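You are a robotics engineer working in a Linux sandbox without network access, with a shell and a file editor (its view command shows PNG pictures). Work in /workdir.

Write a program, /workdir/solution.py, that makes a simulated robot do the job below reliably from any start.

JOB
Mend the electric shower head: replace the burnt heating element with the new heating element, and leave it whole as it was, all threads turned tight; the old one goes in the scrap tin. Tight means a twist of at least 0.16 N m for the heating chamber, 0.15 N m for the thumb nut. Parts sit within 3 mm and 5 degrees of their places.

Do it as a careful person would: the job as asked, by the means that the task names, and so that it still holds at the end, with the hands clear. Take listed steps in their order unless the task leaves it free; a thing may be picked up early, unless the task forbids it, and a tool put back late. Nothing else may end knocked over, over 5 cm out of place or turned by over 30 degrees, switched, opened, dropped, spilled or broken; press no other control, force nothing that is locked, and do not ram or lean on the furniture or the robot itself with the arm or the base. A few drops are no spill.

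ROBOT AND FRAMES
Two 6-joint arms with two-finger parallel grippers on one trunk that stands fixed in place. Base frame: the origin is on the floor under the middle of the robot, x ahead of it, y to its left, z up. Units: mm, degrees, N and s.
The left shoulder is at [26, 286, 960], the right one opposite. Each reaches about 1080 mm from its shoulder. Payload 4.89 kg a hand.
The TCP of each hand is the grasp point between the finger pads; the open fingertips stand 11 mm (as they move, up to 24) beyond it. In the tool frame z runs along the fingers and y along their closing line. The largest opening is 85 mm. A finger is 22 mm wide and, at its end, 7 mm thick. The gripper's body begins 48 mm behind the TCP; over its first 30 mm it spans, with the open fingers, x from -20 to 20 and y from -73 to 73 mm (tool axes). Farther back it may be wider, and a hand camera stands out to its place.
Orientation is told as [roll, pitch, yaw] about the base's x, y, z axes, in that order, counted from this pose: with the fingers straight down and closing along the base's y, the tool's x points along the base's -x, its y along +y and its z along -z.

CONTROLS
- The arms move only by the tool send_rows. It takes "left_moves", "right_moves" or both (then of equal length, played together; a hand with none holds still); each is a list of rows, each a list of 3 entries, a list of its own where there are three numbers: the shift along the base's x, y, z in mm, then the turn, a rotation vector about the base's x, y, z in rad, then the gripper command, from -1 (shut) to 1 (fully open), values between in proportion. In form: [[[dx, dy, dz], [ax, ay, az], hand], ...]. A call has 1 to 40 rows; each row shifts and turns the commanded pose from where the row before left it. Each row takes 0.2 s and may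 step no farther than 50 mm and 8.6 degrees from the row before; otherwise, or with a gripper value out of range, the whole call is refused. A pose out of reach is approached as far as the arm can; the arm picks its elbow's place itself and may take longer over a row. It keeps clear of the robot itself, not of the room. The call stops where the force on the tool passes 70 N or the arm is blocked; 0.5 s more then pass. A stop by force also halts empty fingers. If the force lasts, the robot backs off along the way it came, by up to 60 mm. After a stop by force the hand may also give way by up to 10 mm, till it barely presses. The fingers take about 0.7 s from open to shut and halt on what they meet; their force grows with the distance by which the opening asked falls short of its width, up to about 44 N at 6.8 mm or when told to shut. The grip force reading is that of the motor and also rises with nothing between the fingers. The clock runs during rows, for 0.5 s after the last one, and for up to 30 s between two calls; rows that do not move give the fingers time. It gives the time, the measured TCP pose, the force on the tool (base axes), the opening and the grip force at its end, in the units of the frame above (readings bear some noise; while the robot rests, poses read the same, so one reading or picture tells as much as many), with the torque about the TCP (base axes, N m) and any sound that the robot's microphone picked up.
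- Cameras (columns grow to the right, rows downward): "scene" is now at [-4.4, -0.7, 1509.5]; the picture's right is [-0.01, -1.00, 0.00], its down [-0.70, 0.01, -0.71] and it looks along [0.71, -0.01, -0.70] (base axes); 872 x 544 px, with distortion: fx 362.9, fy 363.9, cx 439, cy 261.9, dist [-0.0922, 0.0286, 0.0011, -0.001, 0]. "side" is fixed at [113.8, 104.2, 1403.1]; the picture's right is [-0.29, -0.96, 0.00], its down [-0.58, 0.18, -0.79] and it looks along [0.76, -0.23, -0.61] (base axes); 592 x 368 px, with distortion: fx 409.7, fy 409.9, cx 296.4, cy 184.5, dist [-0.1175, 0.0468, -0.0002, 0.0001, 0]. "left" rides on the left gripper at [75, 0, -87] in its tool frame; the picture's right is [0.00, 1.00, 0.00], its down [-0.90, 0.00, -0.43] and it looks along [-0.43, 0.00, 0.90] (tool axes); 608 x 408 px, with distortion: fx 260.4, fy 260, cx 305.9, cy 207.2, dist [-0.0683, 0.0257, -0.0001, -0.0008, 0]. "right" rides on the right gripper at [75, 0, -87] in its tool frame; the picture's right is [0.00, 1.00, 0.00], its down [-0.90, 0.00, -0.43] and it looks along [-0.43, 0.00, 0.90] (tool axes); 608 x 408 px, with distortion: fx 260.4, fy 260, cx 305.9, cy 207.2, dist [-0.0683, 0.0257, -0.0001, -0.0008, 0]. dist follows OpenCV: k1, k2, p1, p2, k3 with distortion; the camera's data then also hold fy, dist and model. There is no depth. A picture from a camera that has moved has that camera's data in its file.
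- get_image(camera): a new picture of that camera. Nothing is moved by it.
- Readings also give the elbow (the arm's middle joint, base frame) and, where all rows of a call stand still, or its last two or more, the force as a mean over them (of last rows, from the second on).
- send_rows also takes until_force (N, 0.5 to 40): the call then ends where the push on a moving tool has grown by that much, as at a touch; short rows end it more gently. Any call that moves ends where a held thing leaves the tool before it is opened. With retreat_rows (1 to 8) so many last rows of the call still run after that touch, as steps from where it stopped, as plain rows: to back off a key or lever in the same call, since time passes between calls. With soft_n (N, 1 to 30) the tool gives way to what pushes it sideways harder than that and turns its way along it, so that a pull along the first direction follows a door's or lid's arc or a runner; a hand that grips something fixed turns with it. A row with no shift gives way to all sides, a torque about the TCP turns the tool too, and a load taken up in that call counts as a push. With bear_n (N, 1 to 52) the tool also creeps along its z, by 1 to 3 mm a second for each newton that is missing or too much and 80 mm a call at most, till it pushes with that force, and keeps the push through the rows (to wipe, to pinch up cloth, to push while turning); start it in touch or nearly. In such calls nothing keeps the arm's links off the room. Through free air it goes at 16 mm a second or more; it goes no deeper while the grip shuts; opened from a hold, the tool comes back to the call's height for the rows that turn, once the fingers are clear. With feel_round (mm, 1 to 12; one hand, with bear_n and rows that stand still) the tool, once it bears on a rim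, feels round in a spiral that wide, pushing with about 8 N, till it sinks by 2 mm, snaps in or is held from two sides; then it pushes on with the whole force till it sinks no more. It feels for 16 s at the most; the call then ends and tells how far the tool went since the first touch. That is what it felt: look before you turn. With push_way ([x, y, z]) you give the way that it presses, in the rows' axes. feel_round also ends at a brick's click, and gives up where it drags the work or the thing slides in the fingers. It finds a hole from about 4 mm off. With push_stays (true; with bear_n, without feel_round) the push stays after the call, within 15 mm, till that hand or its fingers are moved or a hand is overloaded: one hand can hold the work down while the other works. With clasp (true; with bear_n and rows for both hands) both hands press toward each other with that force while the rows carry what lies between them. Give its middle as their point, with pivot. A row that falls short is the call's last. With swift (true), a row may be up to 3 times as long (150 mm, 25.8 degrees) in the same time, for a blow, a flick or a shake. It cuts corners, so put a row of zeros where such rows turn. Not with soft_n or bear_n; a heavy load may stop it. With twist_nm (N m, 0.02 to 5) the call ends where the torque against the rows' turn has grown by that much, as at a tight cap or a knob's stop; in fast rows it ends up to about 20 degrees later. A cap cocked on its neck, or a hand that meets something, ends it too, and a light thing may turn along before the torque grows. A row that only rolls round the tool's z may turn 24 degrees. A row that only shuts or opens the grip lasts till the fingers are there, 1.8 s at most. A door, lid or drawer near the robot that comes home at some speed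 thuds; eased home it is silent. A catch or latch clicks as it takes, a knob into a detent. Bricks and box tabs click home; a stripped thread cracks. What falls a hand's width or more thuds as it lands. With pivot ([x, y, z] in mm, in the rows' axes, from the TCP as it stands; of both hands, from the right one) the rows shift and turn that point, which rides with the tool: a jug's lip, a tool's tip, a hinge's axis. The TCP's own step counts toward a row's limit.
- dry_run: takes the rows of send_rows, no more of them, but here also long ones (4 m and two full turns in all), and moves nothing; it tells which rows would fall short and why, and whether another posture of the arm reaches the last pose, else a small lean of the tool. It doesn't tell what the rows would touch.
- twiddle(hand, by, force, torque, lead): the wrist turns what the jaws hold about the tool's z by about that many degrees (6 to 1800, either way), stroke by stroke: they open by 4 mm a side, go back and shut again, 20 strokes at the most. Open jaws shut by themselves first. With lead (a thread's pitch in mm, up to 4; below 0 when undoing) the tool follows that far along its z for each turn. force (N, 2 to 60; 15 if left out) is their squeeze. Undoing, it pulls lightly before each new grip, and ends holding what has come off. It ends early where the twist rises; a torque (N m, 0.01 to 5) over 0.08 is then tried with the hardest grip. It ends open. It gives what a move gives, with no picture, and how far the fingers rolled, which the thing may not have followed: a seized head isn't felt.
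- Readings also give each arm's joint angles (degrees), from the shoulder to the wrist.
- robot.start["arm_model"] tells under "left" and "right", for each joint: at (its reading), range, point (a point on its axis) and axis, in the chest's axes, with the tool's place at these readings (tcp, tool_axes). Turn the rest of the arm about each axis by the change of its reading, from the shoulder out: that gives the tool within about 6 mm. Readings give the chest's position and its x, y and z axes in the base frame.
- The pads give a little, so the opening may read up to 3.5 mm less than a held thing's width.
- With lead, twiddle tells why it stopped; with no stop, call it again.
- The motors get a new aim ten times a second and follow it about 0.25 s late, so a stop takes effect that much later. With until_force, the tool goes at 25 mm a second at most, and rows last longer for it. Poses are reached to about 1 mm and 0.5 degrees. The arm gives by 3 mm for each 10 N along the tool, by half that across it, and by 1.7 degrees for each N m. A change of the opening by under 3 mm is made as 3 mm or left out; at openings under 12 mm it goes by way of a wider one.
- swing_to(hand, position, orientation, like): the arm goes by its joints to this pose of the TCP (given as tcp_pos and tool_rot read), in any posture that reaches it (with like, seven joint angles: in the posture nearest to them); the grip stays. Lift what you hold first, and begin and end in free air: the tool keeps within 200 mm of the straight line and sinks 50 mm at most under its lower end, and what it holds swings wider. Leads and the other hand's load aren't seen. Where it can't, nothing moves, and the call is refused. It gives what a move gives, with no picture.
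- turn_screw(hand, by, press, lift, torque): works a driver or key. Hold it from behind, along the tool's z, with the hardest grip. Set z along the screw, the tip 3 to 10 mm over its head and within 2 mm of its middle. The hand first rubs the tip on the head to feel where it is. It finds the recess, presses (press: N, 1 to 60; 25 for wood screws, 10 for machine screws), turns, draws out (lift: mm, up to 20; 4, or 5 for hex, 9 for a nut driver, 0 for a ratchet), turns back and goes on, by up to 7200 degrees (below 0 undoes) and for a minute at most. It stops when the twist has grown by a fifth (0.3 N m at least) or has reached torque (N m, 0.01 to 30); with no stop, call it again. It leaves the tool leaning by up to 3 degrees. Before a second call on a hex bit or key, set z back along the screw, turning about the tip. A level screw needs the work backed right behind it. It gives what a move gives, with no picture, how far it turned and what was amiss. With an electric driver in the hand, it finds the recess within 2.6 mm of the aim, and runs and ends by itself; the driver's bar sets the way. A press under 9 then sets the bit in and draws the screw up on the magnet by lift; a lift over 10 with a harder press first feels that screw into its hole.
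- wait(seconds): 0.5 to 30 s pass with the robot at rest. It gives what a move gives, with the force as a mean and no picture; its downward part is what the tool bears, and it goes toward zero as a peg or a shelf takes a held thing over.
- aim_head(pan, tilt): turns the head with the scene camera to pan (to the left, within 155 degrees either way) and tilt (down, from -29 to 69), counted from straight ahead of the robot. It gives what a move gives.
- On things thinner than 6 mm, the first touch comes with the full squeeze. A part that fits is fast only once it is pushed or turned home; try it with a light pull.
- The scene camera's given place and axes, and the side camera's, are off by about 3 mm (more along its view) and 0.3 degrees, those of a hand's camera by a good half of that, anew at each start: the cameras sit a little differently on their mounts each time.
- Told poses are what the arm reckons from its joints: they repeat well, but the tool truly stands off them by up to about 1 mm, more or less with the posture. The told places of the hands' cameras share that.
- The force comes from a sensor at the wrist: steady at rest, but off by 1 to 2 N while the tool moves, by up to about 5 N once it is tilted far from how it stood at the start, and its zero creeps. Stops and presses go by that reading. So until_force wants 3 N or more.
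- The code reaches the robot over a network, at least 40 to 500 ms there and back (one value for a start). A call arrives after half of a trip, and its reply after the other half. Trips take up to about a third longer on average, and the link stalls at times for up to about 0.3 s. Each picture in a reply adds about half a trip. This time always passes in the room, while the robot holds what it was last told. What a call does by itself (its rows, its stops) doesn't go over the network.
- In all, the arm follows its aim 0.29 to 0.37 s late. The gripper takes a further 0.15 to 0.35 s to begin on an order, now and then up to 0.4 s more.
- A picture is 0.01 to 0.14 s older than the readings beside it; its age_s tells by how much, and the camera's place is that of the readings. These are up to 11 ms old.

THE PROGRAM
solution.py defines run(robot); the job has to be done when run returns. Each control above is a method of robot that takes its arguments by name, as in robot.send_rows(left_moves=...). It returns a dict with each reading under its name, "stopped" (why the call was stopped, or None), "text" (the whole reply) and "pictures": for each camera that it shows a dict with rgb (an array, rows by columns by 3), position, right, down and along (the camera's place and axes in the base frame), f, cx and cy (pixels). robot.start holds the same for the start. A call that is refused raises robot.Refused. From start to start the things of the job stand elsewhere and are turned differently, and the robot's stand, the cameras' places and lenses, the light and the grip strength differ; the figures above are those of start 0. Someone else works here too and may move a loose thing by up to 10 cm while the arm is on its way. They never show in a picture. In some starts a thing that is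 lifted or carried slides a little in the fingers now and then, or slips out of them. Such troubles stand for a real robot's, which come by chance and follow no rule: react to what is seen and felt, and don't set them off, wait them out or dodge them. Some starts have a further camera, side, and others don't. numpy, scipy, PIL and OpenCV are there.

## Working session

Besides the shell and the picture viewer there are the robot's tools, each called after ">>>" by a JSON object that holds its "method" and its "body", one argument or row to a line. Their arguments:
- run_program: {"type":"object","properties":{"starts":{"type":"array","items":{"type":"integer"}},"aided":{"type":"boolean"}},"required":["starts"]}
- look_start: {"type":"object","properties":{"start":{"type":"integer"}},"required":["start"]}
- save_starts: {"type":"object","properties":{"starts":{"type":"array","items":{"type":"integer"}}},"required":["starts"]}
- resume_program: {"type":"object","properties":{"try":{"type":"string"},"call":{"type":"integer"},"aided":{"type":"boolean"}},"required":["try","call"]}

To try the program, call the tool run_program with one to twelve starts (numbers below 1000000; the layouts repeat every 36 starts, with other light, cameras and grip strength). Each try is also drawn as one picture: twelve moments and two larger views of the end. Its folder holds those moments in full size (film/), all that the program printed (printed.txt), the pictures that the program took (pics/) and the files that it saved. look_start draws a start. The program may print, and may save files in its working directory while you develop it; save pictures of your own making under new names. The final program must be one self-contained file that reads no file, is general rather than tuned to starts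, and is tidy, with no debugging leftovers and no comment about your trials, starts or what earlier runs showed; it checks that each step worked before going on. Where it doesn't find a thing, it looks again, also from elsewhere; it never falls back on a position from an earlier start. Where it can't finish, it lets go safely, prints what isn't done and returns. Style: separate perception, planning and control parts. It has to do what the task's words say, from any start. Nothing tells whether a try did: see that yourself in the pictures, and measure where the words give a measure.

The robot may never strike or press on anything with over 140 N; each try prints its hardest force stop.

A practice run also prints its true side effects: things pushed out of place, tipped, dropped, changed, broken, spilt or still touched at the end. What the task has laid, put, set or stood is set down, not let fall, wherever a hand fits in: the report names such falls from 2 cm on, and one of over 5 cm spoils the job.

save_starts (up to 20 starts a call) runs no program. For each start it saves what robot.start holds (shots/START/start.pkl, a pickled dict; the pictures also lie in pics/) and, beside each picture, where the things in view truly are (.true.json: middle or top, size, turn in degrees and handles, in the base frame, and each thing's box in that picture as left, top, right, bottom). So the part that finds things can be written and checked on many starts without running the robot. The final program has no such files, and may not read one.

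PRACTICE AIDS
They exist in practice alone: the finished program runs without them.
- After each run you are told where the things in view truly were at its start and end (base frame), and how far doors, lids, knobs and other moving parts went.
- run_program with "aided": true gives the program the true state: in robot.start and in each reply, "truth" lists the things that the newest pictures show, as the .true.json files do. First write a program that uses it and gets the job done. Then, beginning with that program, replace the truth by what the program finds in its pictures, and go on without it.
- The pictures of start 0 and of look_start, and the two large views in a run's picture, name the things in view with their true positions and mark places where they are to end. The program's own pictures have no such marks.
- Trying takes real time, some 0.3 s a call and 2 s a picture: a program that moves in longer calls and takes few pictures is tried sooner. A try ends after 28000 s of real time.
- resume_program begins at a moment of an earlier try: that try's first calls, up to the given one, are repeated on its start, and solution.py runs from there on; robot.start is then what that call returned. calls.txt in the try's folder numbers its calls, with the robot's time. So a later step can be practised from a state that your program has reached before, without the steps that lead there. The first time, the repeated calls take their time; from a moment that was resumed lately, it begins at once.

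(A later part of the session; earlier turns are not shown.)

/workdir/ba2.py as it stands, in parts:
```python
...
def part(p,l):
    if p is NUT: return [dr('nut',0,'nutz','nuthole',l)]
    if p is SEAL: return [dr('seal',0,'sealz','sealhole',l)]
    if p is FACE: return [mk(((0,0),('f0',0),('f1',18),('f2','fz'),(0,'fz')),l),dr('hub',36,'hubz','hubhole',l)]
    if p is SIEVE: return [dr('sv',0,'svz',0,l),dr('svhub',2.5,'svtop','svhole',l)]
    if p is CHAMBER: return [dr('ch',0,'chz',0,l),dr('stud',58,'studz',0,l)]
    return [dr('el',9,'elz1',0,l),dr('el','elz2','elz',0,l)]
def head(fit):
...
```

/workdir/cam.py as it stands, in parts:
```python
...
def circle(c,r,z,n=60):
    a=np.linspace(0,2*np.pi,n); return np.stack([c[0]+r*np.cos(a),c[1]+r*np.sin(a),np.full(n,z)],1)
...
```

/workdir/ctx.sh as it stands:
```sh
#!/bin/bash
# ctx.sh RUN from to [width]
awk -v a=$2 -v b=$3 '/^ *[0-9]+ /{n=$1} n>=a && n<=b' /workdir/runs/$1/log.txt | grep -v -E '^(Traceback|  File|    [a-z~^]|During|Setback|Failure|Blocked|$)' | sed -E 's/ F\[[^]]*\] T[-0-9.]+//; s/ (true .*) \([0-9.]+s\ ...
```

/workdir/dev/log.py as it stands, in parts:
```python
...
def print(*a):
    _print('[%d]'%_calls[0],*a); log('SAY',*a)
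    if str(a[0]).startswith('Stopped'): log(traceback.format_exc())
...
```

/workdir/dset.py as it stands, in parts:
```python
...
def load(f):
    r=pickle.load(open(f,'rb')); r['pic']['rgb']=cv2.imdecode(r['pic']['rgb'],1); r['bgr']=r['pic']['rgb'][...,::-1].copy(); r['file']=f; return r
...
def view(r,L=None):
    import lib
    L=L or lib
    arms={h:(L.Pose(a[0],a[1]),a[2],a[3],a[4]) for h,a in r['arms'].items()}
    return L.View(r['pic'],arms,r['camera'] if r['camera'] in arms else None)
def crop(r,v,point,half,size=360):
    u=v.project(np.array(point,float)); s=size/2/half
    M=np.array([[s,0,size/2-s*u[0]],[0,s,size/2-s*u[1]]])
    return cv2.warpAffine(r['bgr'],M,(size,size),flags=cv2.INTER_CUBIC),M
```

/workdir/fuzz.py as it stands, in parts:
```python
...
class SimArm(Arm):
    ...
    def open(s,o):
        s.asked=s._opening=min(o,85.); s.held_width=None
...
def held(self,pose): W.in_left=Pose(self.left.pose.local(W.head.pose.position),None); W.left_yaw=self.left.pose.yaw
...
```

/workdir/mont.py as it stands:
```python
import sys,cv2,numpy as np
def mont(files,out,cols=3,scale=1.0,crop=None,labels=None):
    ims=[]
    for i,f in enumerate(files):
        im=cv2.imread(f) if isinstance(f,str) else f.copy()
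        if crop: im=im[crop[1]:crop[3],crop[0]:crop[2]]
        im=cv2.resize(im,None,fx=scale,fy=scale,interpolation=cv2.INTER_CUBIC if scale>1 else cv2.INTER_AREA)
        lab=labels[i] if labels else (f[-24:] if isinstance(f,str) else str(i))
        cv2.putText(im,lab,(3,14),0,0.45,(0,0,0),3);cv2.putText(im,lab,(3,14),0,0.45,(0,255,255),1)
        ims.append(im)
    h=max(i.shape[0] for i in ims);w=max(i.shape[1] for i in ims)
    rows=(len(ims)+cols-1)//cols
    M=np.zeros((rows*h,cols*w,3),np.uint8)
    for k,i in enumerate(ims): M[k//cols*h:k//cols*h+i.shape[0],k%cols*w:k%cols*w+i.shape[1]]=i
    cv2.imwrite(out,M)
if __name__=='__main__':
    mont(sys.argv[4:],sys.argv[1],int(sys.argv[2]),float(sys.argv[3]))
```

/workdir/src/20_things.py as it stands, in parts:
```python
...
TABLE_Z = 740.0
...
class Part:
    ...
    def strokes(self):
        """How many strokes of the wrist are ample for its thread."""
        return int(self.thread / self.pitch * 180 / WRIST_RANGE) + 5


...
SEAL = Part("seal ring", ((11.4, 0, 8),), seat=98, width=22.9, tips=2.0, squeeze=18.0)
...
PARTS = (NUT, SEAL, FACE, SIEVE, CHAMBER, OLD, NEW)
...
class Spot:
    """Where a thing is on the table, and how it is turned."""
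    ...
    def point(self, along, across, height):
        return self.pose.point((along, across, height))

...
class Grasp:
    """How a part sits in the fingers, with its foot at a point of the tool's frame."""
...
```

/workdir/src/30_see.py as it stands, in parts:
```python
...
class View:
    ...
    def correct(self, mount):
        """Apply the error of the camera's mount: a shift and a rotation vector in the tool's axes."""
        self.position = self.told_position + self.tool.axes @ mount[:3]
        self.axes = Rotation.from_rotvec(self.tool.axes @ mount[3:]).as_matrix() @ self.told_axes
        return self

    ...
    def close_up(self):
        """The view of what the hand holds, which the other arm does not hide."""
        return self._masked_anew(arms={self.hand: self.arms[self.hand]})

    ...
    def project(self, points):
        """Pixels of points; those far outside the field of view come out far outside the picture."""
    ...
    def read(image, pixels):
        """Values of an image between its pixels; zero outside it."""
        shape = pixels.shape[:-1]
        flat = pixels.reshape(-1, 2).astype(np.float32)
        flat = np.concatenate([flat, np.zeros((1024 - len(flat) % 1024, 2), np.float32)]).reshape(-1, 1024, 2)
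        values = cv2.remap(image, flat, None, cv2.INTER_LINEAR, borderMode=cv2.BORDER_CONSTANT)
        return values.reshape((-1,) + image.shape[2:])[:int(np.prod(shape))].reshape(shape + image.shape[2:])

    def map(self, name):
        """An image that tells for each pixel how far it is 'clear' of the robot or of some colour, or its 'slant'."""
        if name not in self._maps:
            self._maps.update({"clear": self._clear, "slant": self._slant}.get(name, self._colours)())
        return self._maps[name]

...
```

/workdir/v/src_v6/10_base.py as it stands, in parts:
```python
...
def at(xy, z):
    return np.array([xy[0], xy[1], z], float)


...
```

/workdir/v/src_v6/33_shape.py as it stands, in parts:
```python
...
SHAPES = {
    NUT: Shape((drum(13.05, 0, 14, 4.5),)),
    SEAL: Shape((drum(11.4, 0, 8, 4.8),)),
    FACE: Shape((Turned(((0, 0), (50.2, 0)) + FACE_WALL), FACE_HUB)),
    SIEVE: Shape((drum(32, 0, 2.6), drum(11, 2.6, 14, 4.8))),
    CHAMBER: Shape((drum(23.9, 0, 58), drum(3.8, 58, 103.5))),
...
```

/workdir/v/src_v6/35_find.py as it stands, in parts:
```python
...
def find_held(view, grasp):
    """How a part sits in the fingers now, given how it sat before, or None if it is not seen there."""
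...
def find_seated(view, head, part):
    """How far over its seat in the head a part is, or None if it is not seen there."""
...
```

```bash
cd /workdir; cat src/35_find.py src/38_table.py
```

```text
TILE = 60.0         # side of the squares in which the table is searched
LIKE = 0.48         # least share of a shape's edges that a picture of the thing bears out


def normals_of(ends):
    """Unit normals of strokes that are given by the pixels of their ends."""
    normals = (ends[:, 1] - ends[:, 0])[:, ::-1] * (1, -1)
    return normals / np.maximum(np.linalg.norm(normals, axis=1, keepdims=True), 1e-9)


def edge_scores(view, shape, pose, shifts=np.zeros((1, 3)), most=1000, in_sight=0.35):
    """For each shift of a pose, the share of the shape's edges that a view bears out."""
    strokes = pose.point(shape.strokes(view, pose))
    strokes = strokes[::1 + len(strokes) // most]
    x, y = normals_of(view.project(strokes)).T
    pixels = view.project(strokes.mean(1) + shifts[:, None])
    clear = view.read(view.map("clear"), pixels)
    agreement = np.sum(view.read(view.map("slant"), pixels) * np.stack([x * x - y * y, 2 * x * y], 1), -1)
    return (clear * agreement).sum(1) / np.maximum(clear.sum(1), max(in_sight * len(strokes), 18))


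def fit_edges(views, shape, place, guess, spread, reaches=(2.5, 1.5)):
    """The values, near a guess, for which the shape's edges lie best on those seen; place(values, view) is its pose."""
    values = guess = np.array(guess, float)
    for reach in reaches:
        seen = []
        for view in views:
            pose = place(values, view)
            strokes = shape.strokes(view, pose)
            ends = view.project(pose.point(strokes))
            normals = normals_of(ends)
            offsets, plain = view.edges_near(ends.mean(1), normals, reach)
            seen.append((view, strokes.mean(1), ends.mean(1) + normals * offsets[:, None], normals * plain[:, None]))

        def misfit(trial):
            misses = [np.sum((view.project(place(trial, view).point(points)) - pixels) * normals, 1)
                      for view, points, pixels, normals in seen]
            misses = np.concatenate(misses) / 0.4
            return np.concatenate([misses / (1 + misses ** 2) ** 0.4, (trial - guess) / spread])

        values = least_squares(misfit, values, x_scale=spread, xtol=1e-6, ftol=1e-5).x
    return values


def fit_spot(view, shape, spot, spread=(4.0, 4.0, 4.0)):
    values = fit_edges([view], shape, lambda values, _: Spot(values[:2], values[2]).pose, [*spot.xy, spot.yaw], spread)
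    return Spot(values[:2], values[2])


def level(places):
    return np.insert(np.reshape(places, (-1, 2)), 2, 0, axis=1)


def match(view, shape, guess, in_sight=0.35):
    """The shape's best fit to a view within a few pixels of a guess, however it is turned, as (score, spot)."""
    pixel = view.pixel_size(guess.point(0, 0, 30))
    shifts = level(grid((0, 0), 6 + 2 * pixel, 6 + 2 * pixel, 1.3 * pixel))
    turns = np.arange(-shape.period / 2, shape.period / 2, 2.5 * pixel + 1) if shape.period else [0.0]
    scores = np.array([edge_scores(view, shape, Spot(guess.xy, guess.yaw + by).pose, shifts, 300, in_sight) for by in turns])
    best_turn, best_shift = np.unravel_index(np.argmax(scores), scores.shape)
    spot = fit_spot(view, shape, Spot(guess.xy + shifts[best_shift, :2], guess.yaw + turns[best_turn]))
    return edge_scores(view, shape, spot.pose, in_sight=in_sight)[0], spot


def red_patch_scores(view, places):
    """For each place, how far a view shows a red patch of the tin's size there."""
    def share(*rings):
        points = np.concatenate([ring(radius, TABLE_Z + z, 12) for radius, z in rings])
        return view.read(view.map("red"), view.project(level(places)[:, None] + points)).mean(1)

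    return share((20, TIN_RIM), (40, TIN_RIM), (54, TIN_RIM)) - share((85, 10))


def likely_places(view, shape, tiles, count=4):
    """The places in some square tiles of the table, none close to another, where a view is most like a shape."""
    sought = SPARE if shape is BLOCK else shape
    yaws = range(0, 180, 15) if sought.period else [0]
    places, scores, found = [np.zeros((0, 2))], [np.zeros(0)], []
    for middle in tiles:
        if view.in_picture(at(middle, TABLE_Z), TILE):
            step = 4.0 if shape is TIN else 1.6 * view.pixel_size(at(middle, TABLE_Z + 30))
            shifts = level(grid((0, 0), TILE / 2, TILE / 2, step))
            places.append(middle + shifts[:, :2])
            scores.append(red_patch_scores(view, places[-1]) if shape is TIN else
                          np.max([edge_scores(view, sought, Spot(middle, yaw).pose, shifts, 90, 0.6) for yaw in yaws], 0))
    places, scores = np.concatenate(places), np.concatenate(scores)
    while len(found) < count and scores.max(initial=0) > 0.1:
        found.append(places[np.argmax(scores)])
        scores[np.linalg.norm(places - found[-1], axis=1) < 15] = 0
    return found


def find_near(view, shape, guess):
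    """Where a thing is, if that is within a few mm of a guess, else None."""
    score, spot = match(view, shape, guess)
    return spot if score > LIKE else None


def find_within(views, shape, tiles, others=()):
    """Where a thing is in some tiles of the table, but not at other things' places; None if it is not seen."""
    found = []
    for view in views:
        matches = [match(view, shape, Spot(xy), 0.6) for xy in likely_places(view, shape, tiles)
                   if all(distance(xy, other) > 25 for other in others)]
        found += [(score, spot, view) for score, spot in matches if score > LIKE - 0.04]

    def support(spot):
        return sum(max([score - 0.35 for score, each, seen_in in found if seen_in is view and distance(each.xy, spot.xy) < 50],
                       default=0) for view in views)

    def worth(entry):
        score, spot, view = entry
        return support(spot) + score - 0.05 * view.pixel_size(spot.point(0, 0, 0))

    return max(found, key=worth)[1] if found else None


def stands_out(view, shape, pose):
    """By how much there is more bare wood round a shape than within it."""
    outline = view.project(pose.point(shape.strokes(view, pose).mean(1)))
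    middle, hull = outline.mean(0), cv2.convexHull(outline.astype(np.float32))[:, 0]
    inner, outer = (middle + scale * (pixels - middle) for scale, pixels in ((0.6, outline), (1.4, hull)))
    clear = view.read(view.map("clear"), outer)
    return clear @ view.read(view.map("wood"), outer) / (clear.sum() + 1) - view.read(view.map("wood"), inner).mean()


def find_part(view, part, tiles):
    """Where a part stands or lies in some tiles of the table; None if it is not plainly seen."""
    found = []
    for lying in [False] * part.stands + [True] * (part in LYING_SHAPES):
        shape = part_shape(part, lying)
        for score, spot in (match(view, shape, Spot(xy), 0.6) for xy in likely_places(view, shape, tiles)):
            if score > LIKE and stands_out(view, shape, spot.pose) > 0.5:
                found.append((score, replace(spot, lying=lying)))
    return max(found, key=lambda pair: pair[0])[1] if found else None


def with_pipe(fitted):
    return Shape((PIPE,) + head_shape(fitted).pieces)


def find_pipe(view, head, fitted):
    """The head's place with the way its pipe points, or None if the pipe is not seen."""
    shape = Shape((PIPE,), screens=head_shape(fitted).pieces[:1])
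    yaws = np.arange(-180.0, 180.0, 1.5)
    scores = [edge_scores(view, shape, Spot(head.xy, yaw).pose, in_sight=0.6)[0] for yaw in yaws]
    return fit_spot(view, with_pipe(fitted), Spot(head.xy, yaws[np.argmax(scores)])) if max(scores) > LIKE else None


def find_head(view, tiles, fitted):
    """Where the head is in some tiles of the table, if it is seen there with its pipe."""
    spot = find_within([view], head_shape(fitted), tiles)
    return spot and find_pipe(view, spot, fitted)


def calibrate(views, head, fitted):
    """From views of the head from all round: its place, and the error of the hand camera's mount."""
    def place(values, view):
        view.correct(values[3:])
        return Spot(values[:2], values[2]).pose

    values = fit_edges(views, with_pipe(fitted), place, [*head.xy, head.yaw] + [0.0] * 6,
                       np.array([5, 5, 5, 1.6, 1.6, 2.5, 0.003, 0.003, 0.003]), reaches=(4.0, 2.5, 1.5, 1.5))
    return Spot(values[:2], values[2]), values[3:]


def find_held(view, grasp):
    """How a part sits in the fingers now, given how it sat before, or None if it is not seen there."""
    view, shape = view.close_up(), SHAPES[grasp.part]
    slides = np.insert(grid((0, 0), 7.0, 12.0, 0.5).reshape(-1, 2), 1, 0, axis=1)
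    scores = edge_scores(view, shape, grasp.pose(view.tool), slides @ view.tool.axes.T)
    if scores.max() < 0.7 * LIKE:
        return None
    slide = slides[np.argmax(scores - 0.008 * np.abs(slides).sum(1))]
    # A slide across the fingers looks much like one along them, so a very small one is not told apart.
    spread = np.array([0.2 if abs(slide[2] - 1.5 * slide[0]) < 2 else 3.0, 0.15, 3.0])
    foot = fit_edges([view], shape, lambda foot, _: replace(grasp, foot=foot).pose(view.tool), grasp.foot + slide, spread)
    return replace(grasp, foot=foot)


def find_seated(view, head, part):
    """How far over its seat in the head a part is, or None if it is not seen there."""
    shape, rises = SEATED_SHAPES[part], np.arange(-3.0, 14.1, 0.5)
    pose = head.pose.raised(part.seat)
    scores = edge_scores(view, shape, pose, rises[:, None] * UP)
    values = fit_edges([view], shape, lambda shift, _: pose.shifted(shift), UP * rises[np.argmax(scores)], np.array([0.2, 0.2, 2.0]))
    return float(values[2]) if edge_scores(view, shape, pose.shifted(values))[0] > 0.75 * LIKE else None


def lies_in_tin(view, tin):
    """Whether something that is not red covers as much of the tin's floor as a heating element does."""
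    cells = grid((0, 0), TIN_LENGTH / 2 - 6, TIN_WIDTH / 2 - 6, 1.0)
    low, high = (view.project(tin.pose.point(np.insert(cells, 2, z, axis=2))) for z in (15.0, TIN_RIM))
    behind_wall = cv2.convexHull(high.reshape(-1, 2).astype(np.float32))
    inside = np.zeros(view.rgb.shape[:2], np.float32)
    cv2.fillConvexPoly(inside, np.round(behind_wall).astype(np.int32), 1.0)
    covered = view.read(inside * view.map("clear") * (1 - view.map("red")), low) > 0.6
    return bool(ndimage.binary_opening(covered, iterations=3).sum() > OLD.width * OLD.height / 2)

EDGE_BLUR = 40.0    # how far the table's edge may be from where it is made out


def depth_behind_front(cells):
    """How far each cell of a patch lies behind the longest of its sides that face the robot."""
    hull = cv2.approxPolyDP(cv2.convexHull(cells.astype(np.float32)), 20.0, True)[:, 0]
    sides = np.roll(hull, -1, 0) - hull
    inward = sides[:, ::-1] * (-1, 1) / np.linalg.norm(sides, axis=1, keepdims=True)
    front = np.argmax(np.linalg.norm(sides, axis=1) * (np.sum(inward * hull, 1) > 0))
    return np.maximum((cells - hull[front]) @ inward[front], 0)


def stretches(share, least):
    """The cells where some share is over a limit, but for specks and thin strips, as labelled stretches."""
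    return ndimage.label(ndimage.binary_opening(ndimage.uniform_filter(share, 3) > least, iterations=2))[0]


class TableMap:
    """Where the table is bare, and where something tall stands on it."""
    STEP = 5.0
    CELLS = grid((725, -175), 525, 975, STEP)

    def __init__(self):
        self.seen, self.wood, self.floor = np.zeros((3, *self.CELLS.shape[:2]))
        self.bare = self.hull = self.top = self.room = None
        self.clutter = np.zeros((0, 4))

    def add(self, views):
        """Take in what some views show. The table's top is the hull of the largest stretch of wood, less the floor."""
        for view in views:
            pixels = view.project(np.dstack([self.CELLS, np.full(self.wood.shape, TABLE_Z)]))
            seen = view.read(view.map("clear"), pixels)
            self.seen += seen
            self.wood += view.read(view.map("wood"), pixels) * seen
            self.floor += view.read(view.map("floor"), pixels) * seen
        wood, floor = stretches(self.wood / (self.seen + 0.3), 0.42), stretches(self.floor / (self.seen + 0.3), 0.3)
        if not wood.any():
            raise Failure("the table is not in sight")
        self.bare = wood == 1 + np.argmax(np.bincount(wood.ravel())[1:])
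        corners = cv2.convexHull(np.argwhere(self.bare)[:, ::-1].astype(np.int32))
        self.hull = cv2.fillConvexPoly(np.zeros(self.bare.shape, np.uint8), corners, 1) > 0
        self.top = self.bare | self.hull & ~np.isin(floor, floor[~self.hull & (floor > 0)])

    def depth_in(self, region):
        return ndimage.distance_transform_edt(region) * self.STEP

    def sort_out(self, known):
        """Note as clutter (x, y, radius, top) what covers the table, but for known (xy, radius) things."""
        covered = self.top & ~self.bare & (self.wood + self.floor <= 0.6 * self.seen)     # wood in deep shadow looks like floor
        for xy, radius in known:
            covered &= np.linalg.norm(self.CELLS - xy, axis=2) > radius
        covered = ndimage.binary_opening(covered, iterations=2)
        self.room = self.depth_in(self.top & ~covered)
        inland = covered & (self.depth_in(self.top) > EDGE_BLUR)
        labels, count = ndimage.label(covered & (self.depth_in(~inland) < EDGE_BLUR))
        posts = [np.zeros((0, 4))]
        for label in range(1, count + 1):
            patch = labels == label
            cells = self.CELLS[::3, ::3][patch[::3, ::3]]
            heights = np.full(len(cells), CLUTTER_HEIGHT)
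            if patch.sum() * self.STEP ** 2 > LEAFLET_AREA:
                heights = np.minimum(heights + LEAFLET_SLOPE * depth_behind_front(cells), LEAFLET_HEIGHT)
            posts.append(np.column_stack([cells, np.full(len(cells), 12.0), TABLE_Z + heights]))
        self.clutter = np.concatenate(posts)

    def room_at(self, places):
        """Distance from each place to the table's edge or to clutter."""
        index = (np.reshape(places, (-1, 2)) - self.CELLS[0, 0]) / self.STEP
        return ndimage.map_coordinates(self.room, index.T, order=1)

    def tiles(self, side=TILE):
        """The middles of square tiles that cover the table, but for its very edge."""
        every = slice(None, None, int(side / self.STEP))
        return self.CELLS[every, every][ndimage.binary_erosion(self.hull, iterations=6)[every, every]]
```

```bash
cd /workdir; ./ctx.sh 026_start428 292 330 300; ls runs/026_start428/pics | tail -12
```

```text
292 621 ring:pick_up R n2 g47 > p[718.0,-63.5,898.1] y139 w47.6
293 624 ring:pick_up/over_part/hover R n9 d[96.0,-49.5,-98.0] g47 > p[814.2,-113.4,800.5] y139 w47.6
294 PIC d048 right ring:pick_up/over_part/hover
    = find_near Spot(813.7,-113.5,-158.8) true seal ring [814.0,-114.0] 21.0
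295 626 ring:pick_up/close_on R n7 d[-0.1,0.1,-33.6] g47 unti=8.0 > p[814.1,-113.4,766.4] y139 w47.6
296 629 ring:pick_up/close_on R n2 g18 > p[814.1,-113.4,766.4] y139 w20.7
297 630 ring:pick_up R n3 d[0.0,0.0,16.0] g18 > p[813.8,-113.3,781.7] y139 w20.7
298 633 ring:put_on/over_head R n9 d[-95.3,49.2,116.0] w[0,0,1] g18 > p[718.5,-63.5,898.6] y140 w20.7
299 PIC d049 right ring:put_on/over_head | HELD foot [0.7,0.1,25.6] tilt 3 spin -117
    = find_held foot[-3.7,-0.0,32.2] (0.0s)
300 635 ring:put_on/lower_into_place R n3 g18 > p[718.6,-63.8,898.4] y140 w20.7
301 636 ring:put_on/lower_into_place R n1 d[2.6,-2.4,-0.2] g18 unti=6.0 > p[721.4,-66.0,898.3] y140 w20.7
302 637 ring:put_on/lower_into_place R n1 d[0.0,0.0,-5.0] g18 > p[721.5,-66.1,893.1] y140 w20.7
303 639 ring:put_on/lower_into_place R n13 d[0.0,0.0,-32.0] g18 unti=4.0 > p[722.0,-66.2,880.3] y140 w20.4 TOUCH
304 640 ring:put_on/lower_into_place R n1 d[0.0,0.0,4.0] g18 > p[722.0,-66.3,885.1] y140 w20.4
305 641 ring:put_on/lower_into_place R n1 d[-0.9,0.0,8.9] g18 > p[720.7,-66.0,893.1] y140 w20.4
306 644 ring:put_on/lower_into_place R n13 d[0.0,0.0,-32.0] g18 unti=4.0 > p[720.7,-66.0,878.4] y140 w20.4 TOUCH
307 645 ring:put_on/leave_fitted/let_go R n2 g39 > p[720.6,-66.0,878.4] y140 w38.8
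308 646 ring:put_on/leave_fitted/let_go/rise R n1 d[0.0,0.0,19.6] g39 > p[720.2,-66.2,897.6] y140 w38.8
309 PIC d050 right ring:put_on/leave_fitted | NOW seal ring [721.0,-66.0,855.0] tilt 48 yaw 36.0
    = find_seated 8.0 (0.0s)
SAY Setback: the seal ring was not down on its seat.
310 648 get_clear/rise R n2 d[0.0,0.0,16.0] g39 > p[720.5,-66.2,913.8] y140 w38.8
311 650 ring:take_off R n2 g41 > p[720.5,-66.2,913.8] y140 w42.2
312 651 ring:take_off/over_head R n1 d[-1.9,2.5,-16.0] w[0,0,1] g41 > p[718.6,-64.0,898.0] y141 w42.2
313 PIC d051 right ring:take_off/over_head
314 653 ring:take_off/close_on R n7 d[0.0,0.0,-33.6] g41 unti=8.0 > p[718.9,-63.4,864.7] y141 w42.2
315 655 ring:take_off/close_on R n2 g18 > p[718.7,-63.7,864.6] y141 w22.1
316 657 ring:take_off R n6 d[0.0,0.0,12.0] g18 > p[718.5,-63.5,876.4] y141 w22.1
317 659 ring:take_off/rise R n2 d[0.0,0.0,22.2] g18 > p[718.4,-63.6,898.8] y141 w22.1
318 660 ring:put_on/over_head R n1 w[0,0,1] g18 > p[718.5,-63.6,899.0] y143 w22.1
319 PIC d052 right ring:put_on/over_head | HELD foot [2.9,-0.4,13.0] tilt 48 spin -105
    = find_held foot[-4.6,-0.2,25.0] (0.0s)
320 662 ring:put_on/lower_into_place R n3 g18 > p[718.5,-63.6,899.0] y143 w22.1
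321 663 ring:put_on/lower_into_place R n2 d[3.5,-3.1,-7.6] g18 unti=6.0 > p[722.2,-66.6,891.0] y143 w22.1
322 664 ring:put_on/lower_into_place R n1 d[0.0,0.0,-5.0] g18 > p[722.3,-66.2,885.6] y143 w22.1
323 667 ring:put_on/lower_into_place R n13 d[0.0,0.0,-32.0] g18 unti=4.0 > p[722.2,-66.7,864.3] y143 w22.1 TOUCH
324 668 ring:put_on/leave_fitted/let_go R n2 g39 > p[722.1,-66.6,864.3] y143 w39.1
325 670 ring:put_on/leave_fitted/let_go/rise R n2 d[0.0,0.0,33.7] g39 > p[722.0,-66.6,898.2] y143 w39.1
326 PIC d053 right ring:put_on/leave_fitted | NOW seal ring [742.0,-74.0,835.0] tilt 160 yaw 89.0
    = find_seated None (0.0s)
327 671 nut:pick_up R n2 g49 > p[722.0,-66.5,898.4] y143 w49.3
328 674 nut:pick_up/over_part/hover R n9 d[44.1,-94.4,-92.0] g49 > p[766.2,-160.8,806.5] y143 w49.3
329 PIC d054 right nut:pick_up/over_part/hover
    = find_near Spot(766.2,-161.9,-216.6) true thumb nut [766.0,-162.0] 153.0
330 677 nut:pick_up/close_on R n8 d[0.4,-0.4,-39.8] g49 unti=8.0 > p[766.0,-161.0,766.0] y143 w49.3
358_right.json
358_right.png
365_right.json
365_right.png
372_right.json
372_right.png
375_right.json
375_right.png
381_right.json
381_right.png
437_right.json
437_right.png
```

```bash
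cd /workdir; cat t_v.py | head -40; cat dset.py; cat lib.py; python3 - <<'E'
import pickle,cv2,numpy as np
ims=[]
for n in (49,50,52,53):
    r=pickle.load(open('runs/026_start428/d%03d.pkl'%n,'rb')); im=cv2.imdecode(r['pic']['rgb'],1)
    ims.append(cv2.resize(im[140:300,226:386],None,fx=4,fy=4,interpolation=cv2.INTER_CUBIC)[...,::-1])
cv2.imwrite('v/a.png',np.vstack([np.hstack(ims[:2]),np.hstack(ims[2:])]))
E
```

```text
import dset,sys,cv2
from mont import mont
fs=sys.argv[2:]
mont([dset.load('runs/%s.pkl'%f)['bgr'] for f in fs],'v/m1.png',int(sys.argv[1]),1,None,fs)
import pickle, glob, cv2, numpy as np, os
def load(f):
    r=pickle.load(open(f,'rb')); r['pic']['rgb']=cv2.imdecode(r['pic']['rgb'],1); r['bgr']=r['pic']['rgb'][...,::-1].copy(); r['file']=f; return r
def files(run): return sorted(glob.glob('runs/%s*/d*.pkl'%run))
def view(r,L=None):
    import lib
    L=L or lib
    arms={h:(L.Pose(a[0],a[1]),a[2],a[3],a[4]) for h,a in r['arms'].items()}
    return L.View(r['pic'],arms,r['camera'] if r['camera'] in arms else None)
def crop(r,v,point,half,size=360):
    u=v.project(np.array(point,float)); s=size/2/half
    M=np.array([[s,0,size/2-s*u[0]],[0,s,size/2-s*u[1]]])
    return cv2.warpAffine(r['bgr'],M,(size,size),flags=cv2.INTER_CUBIC),M
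import glob
exec(''.join(open(f).read() for f in sorted(glob.glob('/workdir/src/*.py'))))
```

View /workdir/v/a.png

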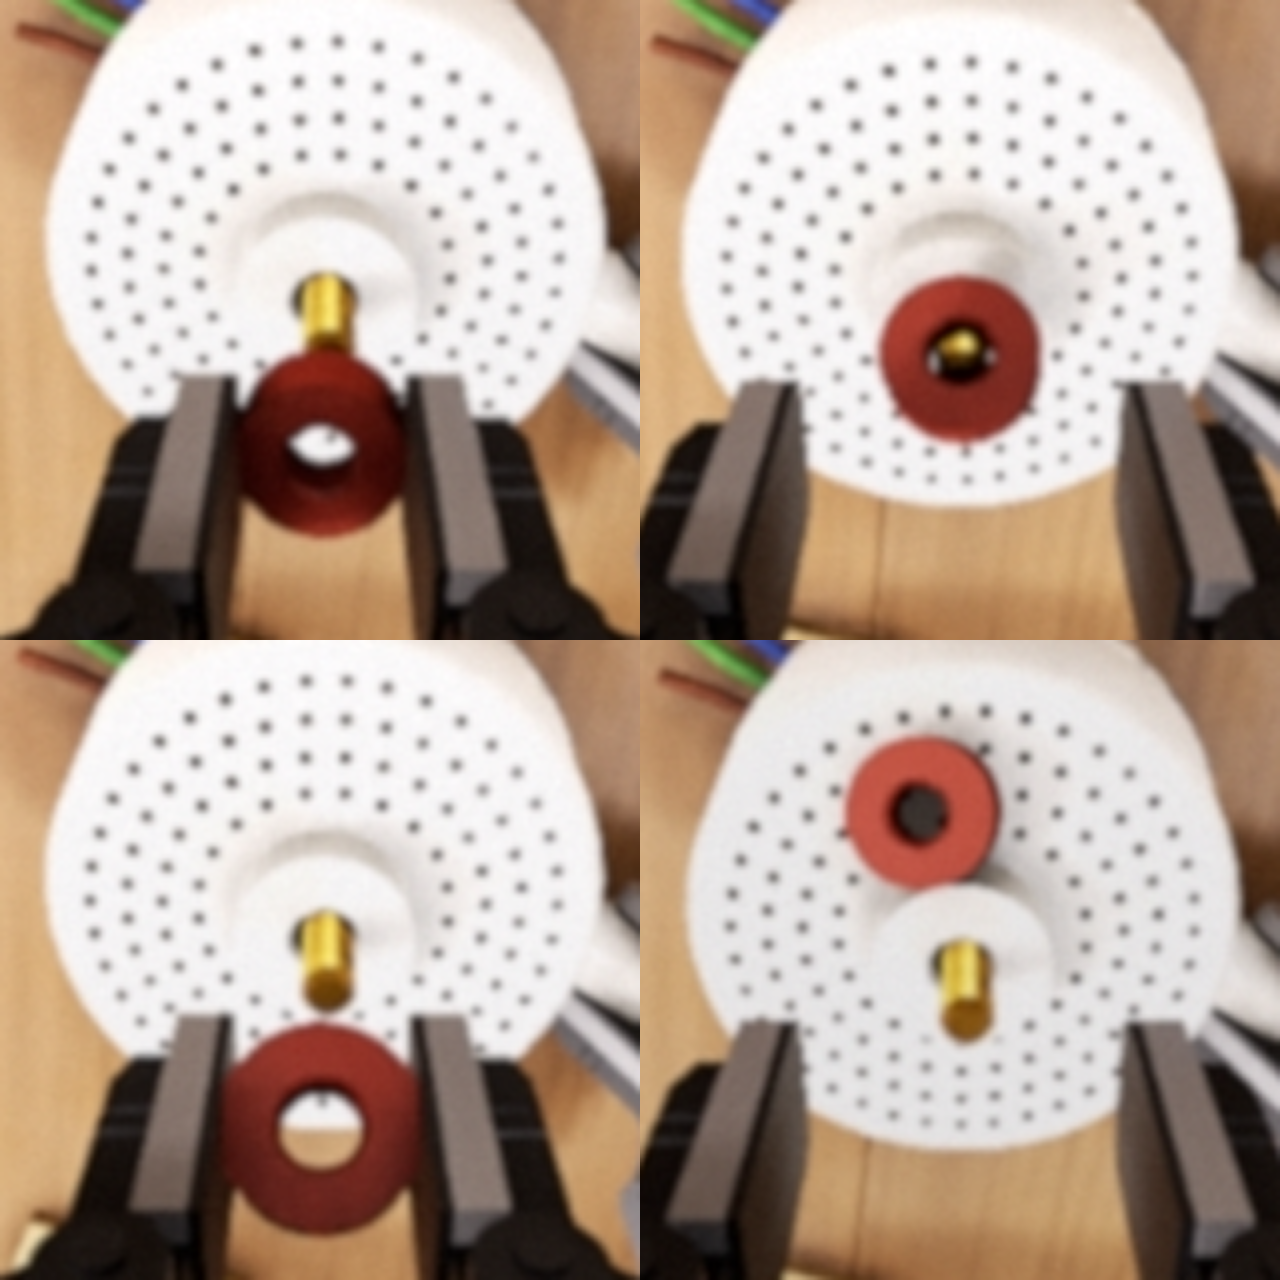

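```bash
cd /workdir; ls runs | cut -c1-3 | uniq -c | tr '\n' ' '; du -sh runs; df -h /workdir | tail -1; ls *.py; cat > t_held.py <<'E'
"""cache all pictures with a held part"""
import dset,glob,pickle,numpy as np
from lib import *
out=[]
P={p.name:p for p in PARTS}
for f in sorted(glob.glob('runs/02[0-9]_*/d*.pkl')+glob.glob('runs/01[5-9]_*/d*.pkl')):
    r=pickle.load(open(f,'rb'))
    if r['camera']=='right' and r.get('held') and r['held'] in r['truth'] and r.get('foot') is not None:
        t=r['truth'][r['held']]; a=r['arms']['right']; c=np.array(t['centre'],float)
        out.append((f,r['held'],r['where'],np.array(r['foot']),(c-a[0])@a[1]+[0,0,P[r['held']].height/2],t.get('tilt'),a[1][2,2],a[2]))
pickle.dump(out,open('v/held.pkl','wb')); print(len(out))
E
python3 t_held.py
```

```text
      1 003       1 004       1 005       1 006       1 007       1 008       1 009       1 010       1 011       1 012       1 013       4 014       1 015      12 016      12 020      12 021      12 022      12 023      12 024      12 025      12 026 4.7G	runs
/dev/vda        252G  6.8G   75G   9% /
ba.py
ba2.py
cam.py
ds.py
dset.py
fuzz.py
lib.py
lib0.py
lib1.py
mont.py
slides.py
solution.py
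t_a.py
t_b.py
t_c.py
t_col.py
t_cs.py
t_d.py
t_e.py
t_f.py
t_fh.py
t_fh2.py
t_fh3.py
t_fp.py
t_fp2.py
t_fp3.py
t_g.py
t_h.py
t_held.py
t_held2.py
t_ho.py
t_hold.py
t_hp.py
t_hp2.py
t_i.py
t_j.py
t_k.py
t_kin.py
t_lean.py
t_ly.py
t_ly2.py
t_map.py
t_mem.py
t_mm.py
t_mm2.py
t_mv.py
t_nw.py
t_or.py
t_over.py
t_plan.py
t_reach.py
t_rel.py
t_rp.py
t_sl.py
t_so.py
t_sv.py
t_tp.py
t_v.py
t_v2.py
t_wd.py
978
```

```bash
cd /workdir; cat > t_held2.py <<'E'
import dset,glob,pickle,numpy as np,sys
import lib
from lib import *
H=pickle.load(open('v/held.pkl','rb')); P={p.name:p for p in PARTS}
res={}
for f,name,where,prior,true,tilt,zz,op in H:
    if zz>-.99 or (len(sys.argv)>1 and sys.argv[1] not in name): continue
    r=dset.load(f); v=dset.view(r).correct(r['mount'])
    g=find_held(v,Grasp(P[name],prior))
    res.setdefault(name,[]).append((f,prior,true,None if g is None else g.foot,tilt))
pickle.dump(res,open('v/held_res.pkl','wb'))
for name,rs in res.items():
    ok=[r for r in rs if r[3] is not None and (r[4] or 0)<12]
    e=np.array([r[3]-r[2] for r in ok]); p=np.array([r[1]-r[2] for r in ok])
    print(name,len(rs),'none',sum(r[3] is None for r in rs),'err med',np.median(e,0).round(2),'sd',e.std(0).round(2),'prior err med',np.median(p,0).round(2),'mad',(1.48*np.median(np.abs(p-np.median(p,0)),0)).round(2))
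    for r in rs:
        s=r[2]-r[1]
        if r[3] is None or np.abs(s).max()>2.2 or np.abs(r[3]-r[2]).max()>2:
            print('   ',r[0][5:-4],'true slide',s.round(1),'tilt',r[4],'found',None if r[3] is None else (r[3]-r[1]).round(1),'  <<<' if r[3] is None or np.abs(r[3]-r[2]).max()>2 else '')
E
time python3 t_held2.py
```

```text
thumb nut 128 none 0 err med [-0.2  -0.08  0.  ] sd [0.52 0.47 0.47] prior err med [-0.06 -0.12  0.2 ] mad [0.57 0.43 0.37]
seal ring 133 none 0 err med [-0.24 -0.01 -0.17] sd [0.83 0.39 1.08] prior err med [ 0.02 -0.07  0.3 ] mad [0.64 0.41 0.44]
    020_start108/d054 true slide [ 2.9 -1.2 -0.7] tilt 0 found [ 1.6 -0.2  0.8] 
    020_start6/d049 true slide [ 0.4  0.2 -0.1] tilt 0 found [-1.1  0.2  2. ]   <<<
    025_start314/d049 true slide [0.4 0.  2.4] tilt 0 found [-0.2 -0.   2.8] 
    026_start410/d052 true slide [ 0.4 -0.1 -0.8] tilt 1 found [-1.2  0.1  1.5]   <<<
    026_start416/d049 true slide [0.3 0.1 0.1] tilt 0 found [-3.6 -0.   5.3]   <<<
    026_start421/d058 true slide [ 0.  -0.2  0.2] tilt 0 found [-2.8 -0.1  3.7]   <<<
    026_start427/d049 true slide [-1.4  0.8 -0.7] tilt 0 found [-3.   0.2  2. ]   <<<
    026_start427/d050 true slide [ 1.9 -0.1 -2.5] tilt 0 found [-0.  -0.   0.2]   <<<
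    026_start428/d049 true slide [ 0.9  0.1 -0.8] tilt 3 found [-3.5 -0.   5.8]   <<<
    026_start428/d052 true slide [  2.8  -0.4 -13.6] tilt 48 found [-4.6 -0.2 -1.6]   <<<
spray face 130 none 0 err med [-0.02 -0.02  0.03] sd [0.45 0.38 0.37] prior err med [ 0.15 -0.09  0.1 ] mad [0.68 0.38 0.45]
    020_start17/d023 true slide [-1.6  0.9  5.3] tilt 0 found [-0.9  0.2  5. ] 
    022_start108/d046 true slide [-0.4 -0.1  3.4] tilt 0 found [-0.3 -0.   3.5] 
    022_start2/d050 true slide [-0.4  0.1  4.7] tilt 0 found [-0.9  0.2  4.9] 
sieve disc 131 none 0 err med [ 0.1   0.12 -0.47] sd [0.48 0.39 0.42] prior err med [-0.07  0.05  0.1 ] mad [0.54 0.36 0.44]
    022_start0/d025 true slide [ 0.7 -0.1 -2.6] tilt 0 found [ 0.3  0.2 -3.8] 
    022_start108/d043 true slide [-0.3 -0.9 -2.9] tilt 0 found [-0.2 -0.2 -3.5] 
    025_start318/d043 true slide [-0.4 -0.4 -2.3] tilt 0 found [-0.3 -0.3 -2.4] 
heating chamber 131 none 0 err med [ 0.07 -0.07  0.01] sd [0.48 0.47 0.61] prior err med [ 0.03 -0.08  0.12] mad [0.62 0.47 0.48]
    020_start17/d040 true slide [ 1.3 -0.1  4.5] tilt 0 found [ 1.  -0.1  4.4] 
    020_start27/d039 true slide [ 0.7 -0.1  4.3] tilt 0 found [ 1.  -0.1  4. ] 
    022_start10/d033 true slide [0.4 0.  5.8] tilt 0 found [ 0.3 -0.1  6.7] 
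    026_start412/d028 true slide [ 0.4 -0.2  7.6] tilt 0 found [ 0.4 -0.3  7.6] 
    026_start421/d049 true slide [-1.1 -0.4  8.4] tilt 2 found [-1.5  0.1  9.2] 
    026_start429/d028 true slide [ 1.1  0.7 -3.5] tilt 1 found [ 0.8  0.2 -4.6] 
    026_start429/d040 true slide [-0.1  1.2  3.2] tilt 0 found [-0.2 -0.   2.3] 
new heating element 200 none 0 err med [-0.3  -0.02  0.22] sd [0.54 0.45 0.56] prior err med [-0.17  0.03  0.1 ] mad [0.58 0.41 0.55]
    020_start20/d037 true slide [ 0.5  0.  -1.3] tilt 0 found [-0.9  0.2  1. ]   <<<
    022_start0/d042 true slide [-0.3  0.   2.8] tilt 0 found [1.2 0.1 1.3] 
    022_start0/d043 true slide [-1.4  0.2  2.4] tilt 0 found [-0.9  0.   1.8] 
    025_start317/d036 true slide [-0.3  0.5  2.5] tilt 0 found [0.3 0.1 1.7] 
burnt heating element 1 none 0 err med [-0.09  0.28 -0.58] sd [0. 0. 0.] prior err med [ 0.32  0.21 -0.6 ] mad [0. 0. 0.]
real	0m49.660s
user	0m43.947s
sys	0m5.923s
```

```bash
cd /workdir; cat slides.py; cat > t_held3.py <<'E'
import dset,pickle,sys
from lib import *
R=pickle.load(open('v/held_res.pkl','rb'))['seal ring']; ims=[]
want=['020_start6/d049','026_start410/d052','026_start416/d049','026_start421/d058','026_start427/d049','026_start427/d050','026_start428/d049','020_start108/d054','025_start314/d049','026_start412/d049','026_start429/d049','026_start417/d049']
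for f,prior,true,found,tilt in R:
    if f[5:-4] in want:
        r=dset.load(f); v=dset.view(r).correct(r['mount']).close_up(); im,M=dset.crop(r,v,v.tool.point((0,0,22)),40,400)
        for foot,col in((prior,(0,255,0)),(found,(255,128,0))):
            pose=Grasp(SEAL,foot).pose(v.tool); px=v.project(pose.point(SHAPES[SEAL].strokes(v,pose).mean(1))); cl=v.read(v.map('clear'),px)
            for p,c in zip(px@M[:,:2].T+M[:,2],cl):
                if c>.5: cv2.circle(im,tuple(int(x) for x in p),2,col,-1)
        cv2.putText(im,f[5:-4],(4,16),0,.5,(0,0,0),1); ims.append(im)
while len(ims)%4: ims.append(ims[0]*0)
cv2.imwrite('v/a.png',np.vstack([np.hstack(ims[i:i+4]) for i in range(0,len(ims),4)]))
E
python3 t_held3.py
```

```text
import sys,glob,re
for f in sorted(glob.glob('runs/%s*/log.txt'%sys.argv[1])):
    last=None; out=[]
    for l in open(f):
        m=re.search(r'PIC (d\d+) \w+ (\S*).*HELD (.*?) local \[(.*?)\] tilt (\S+) yaw (-?\d+)',l)
        if m:
            v=[float(x) for x in m[4].split(',')]+[float(m[5]),float(m[6])]; key=(m[3],m[2].split('/')[0])
            if last and last[0]==key and int(m[1][1:])-last[2]<3:
                d=[a-b for a,b in zip(v,last[1])]; d[4]=(d[4]+180)%360-180
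                if max(map(abs,d[:3]))>1.6 or abs(d[4])>2 or (abs(d[3])>1 and 'scrap' not in m[2]): out.append('%s %s d%s'%(m[1],m[3].split()[-1 if 'element' not in m[3] else 0],[round(x,1) for x in d]))
            last=(key,v,int(m[1][1:]))
        if 'HEARD' in l and 'snap' not in l: out.append(l[:70]+l[l.index('HEARD'):][:50].strip())
    print(f.split('/')[1],' ; '.join(out))
    print('     pecks',' '.join('%s%s'%(re.search(r'PECK (.*?) \[',l)[1].split()[-1 if 'element' not in l else 0],l.split(']')[-1].rstrip()) for l in open(f) if l.startswith('PECK')))
```

View /workdir/v/a.png

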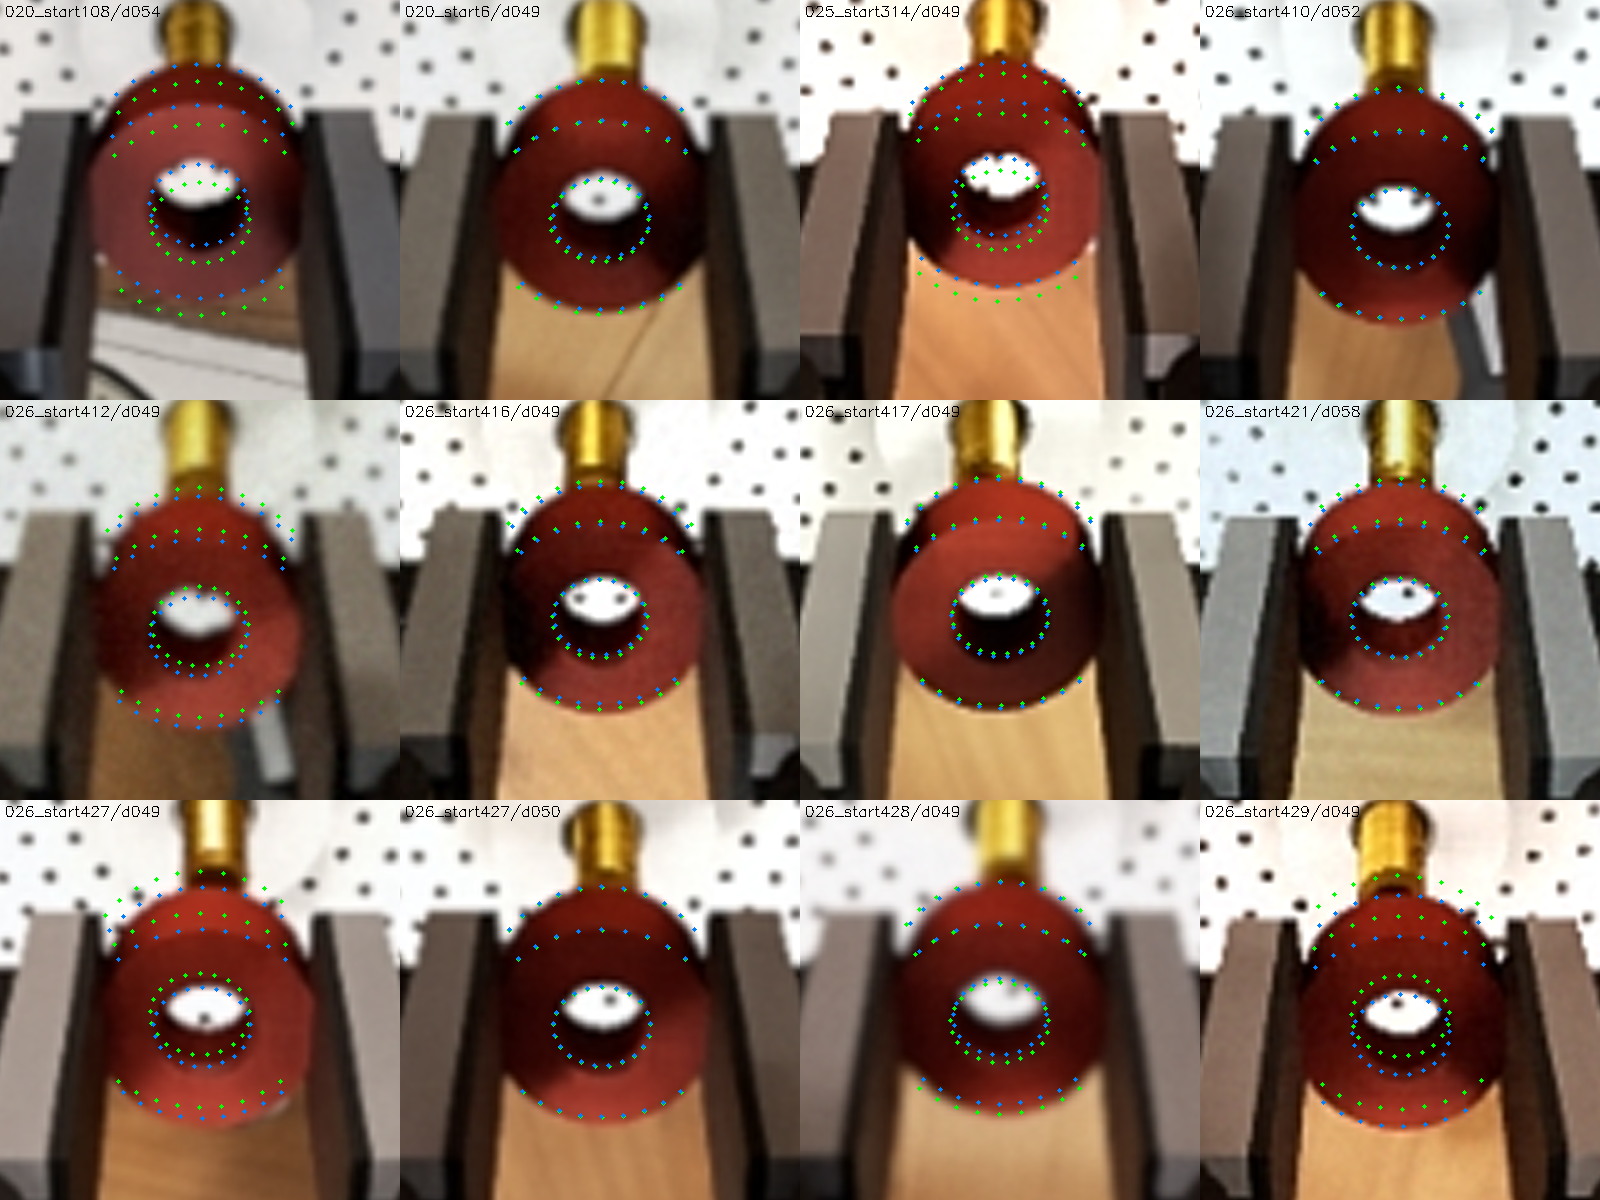

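```bash
cd /workdir; cat > t_seat.py <<'E'
import dset,glob,pickle,numpy as np,sys,os
import lib
from lib import *
P={p.name:p for p in PARTS}
if not os.path.exists('v/seat.pkl') or len(sys.argv)>1:
    fs=[f for f in sorted(glob.glob('runs/02[0-9]_*/d*.pkl')) if 'leave_fitted' in pickle.load(open(f,'rb'))['where']]; pickle.dump(fs,open('v/seat.pkl','wb'))
res={}
for f in pickle.load(open('v/seat.pkl','rb')):
    r=dset.load(f); v=dset.view(r).correct(r['mount']); part=P[r['fitted'][-1]]; head=Spot(*r['head'])
    rise=find_seated(v,head,part)
    t=r['truth'].get(part.name)
    res.setdefault(part.name,[]).append((f,rise,t and (np.array(t['centre'])-at(head.xy,TABLE_Z+part.seat+part.height/2)).round(1)))
for n,rs in res.items():
    x=np.array([r[1] for r in rs if r[1] is not None]); print(n,len(rs),np.percentile(x,[0,5,50,95,100]).round(1))
    for r in rs:
        if r[1] is None or abs(r[1])>2.6: print('   ',r)
E
python3 t_seat.py 1
```

```text
new heating element 63 [-2.  -0.3  0.5  1.4  1.6]
heating chamber 60 [-2.1 -0.7 -0.1  0.6  1.2]
sieve disc 59 [0.2 0.3 0.9 1.5 2.2]
spray face 57 [-0.4 -0.3  0.2  0.7  0.8]
seal ring 58 [-2.4 -1.7  0.   1.3  8. ]
    ('runs/026_start428/d050.pkl', 8.016303799751139, array([ 2.7, -1.8, 13. ]))
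    ('runs/026_start428/d053.pkl', None, array([23.7, -9.8, -7. ]))
thumb nut 56 [-2.3 -1.5  0.1  1.1  2.2]
    ('runs/020_start145/d052.pkl', None, array([ 0.7, -0.3,  0. ]))
    ('runs/021_start210/d053.pkl', None, array([-0.7,  0.2,  0. ]))
    ('runs/026_start398/d053.pkl', None, array([-0.5,  0.5,  0. ]))
```

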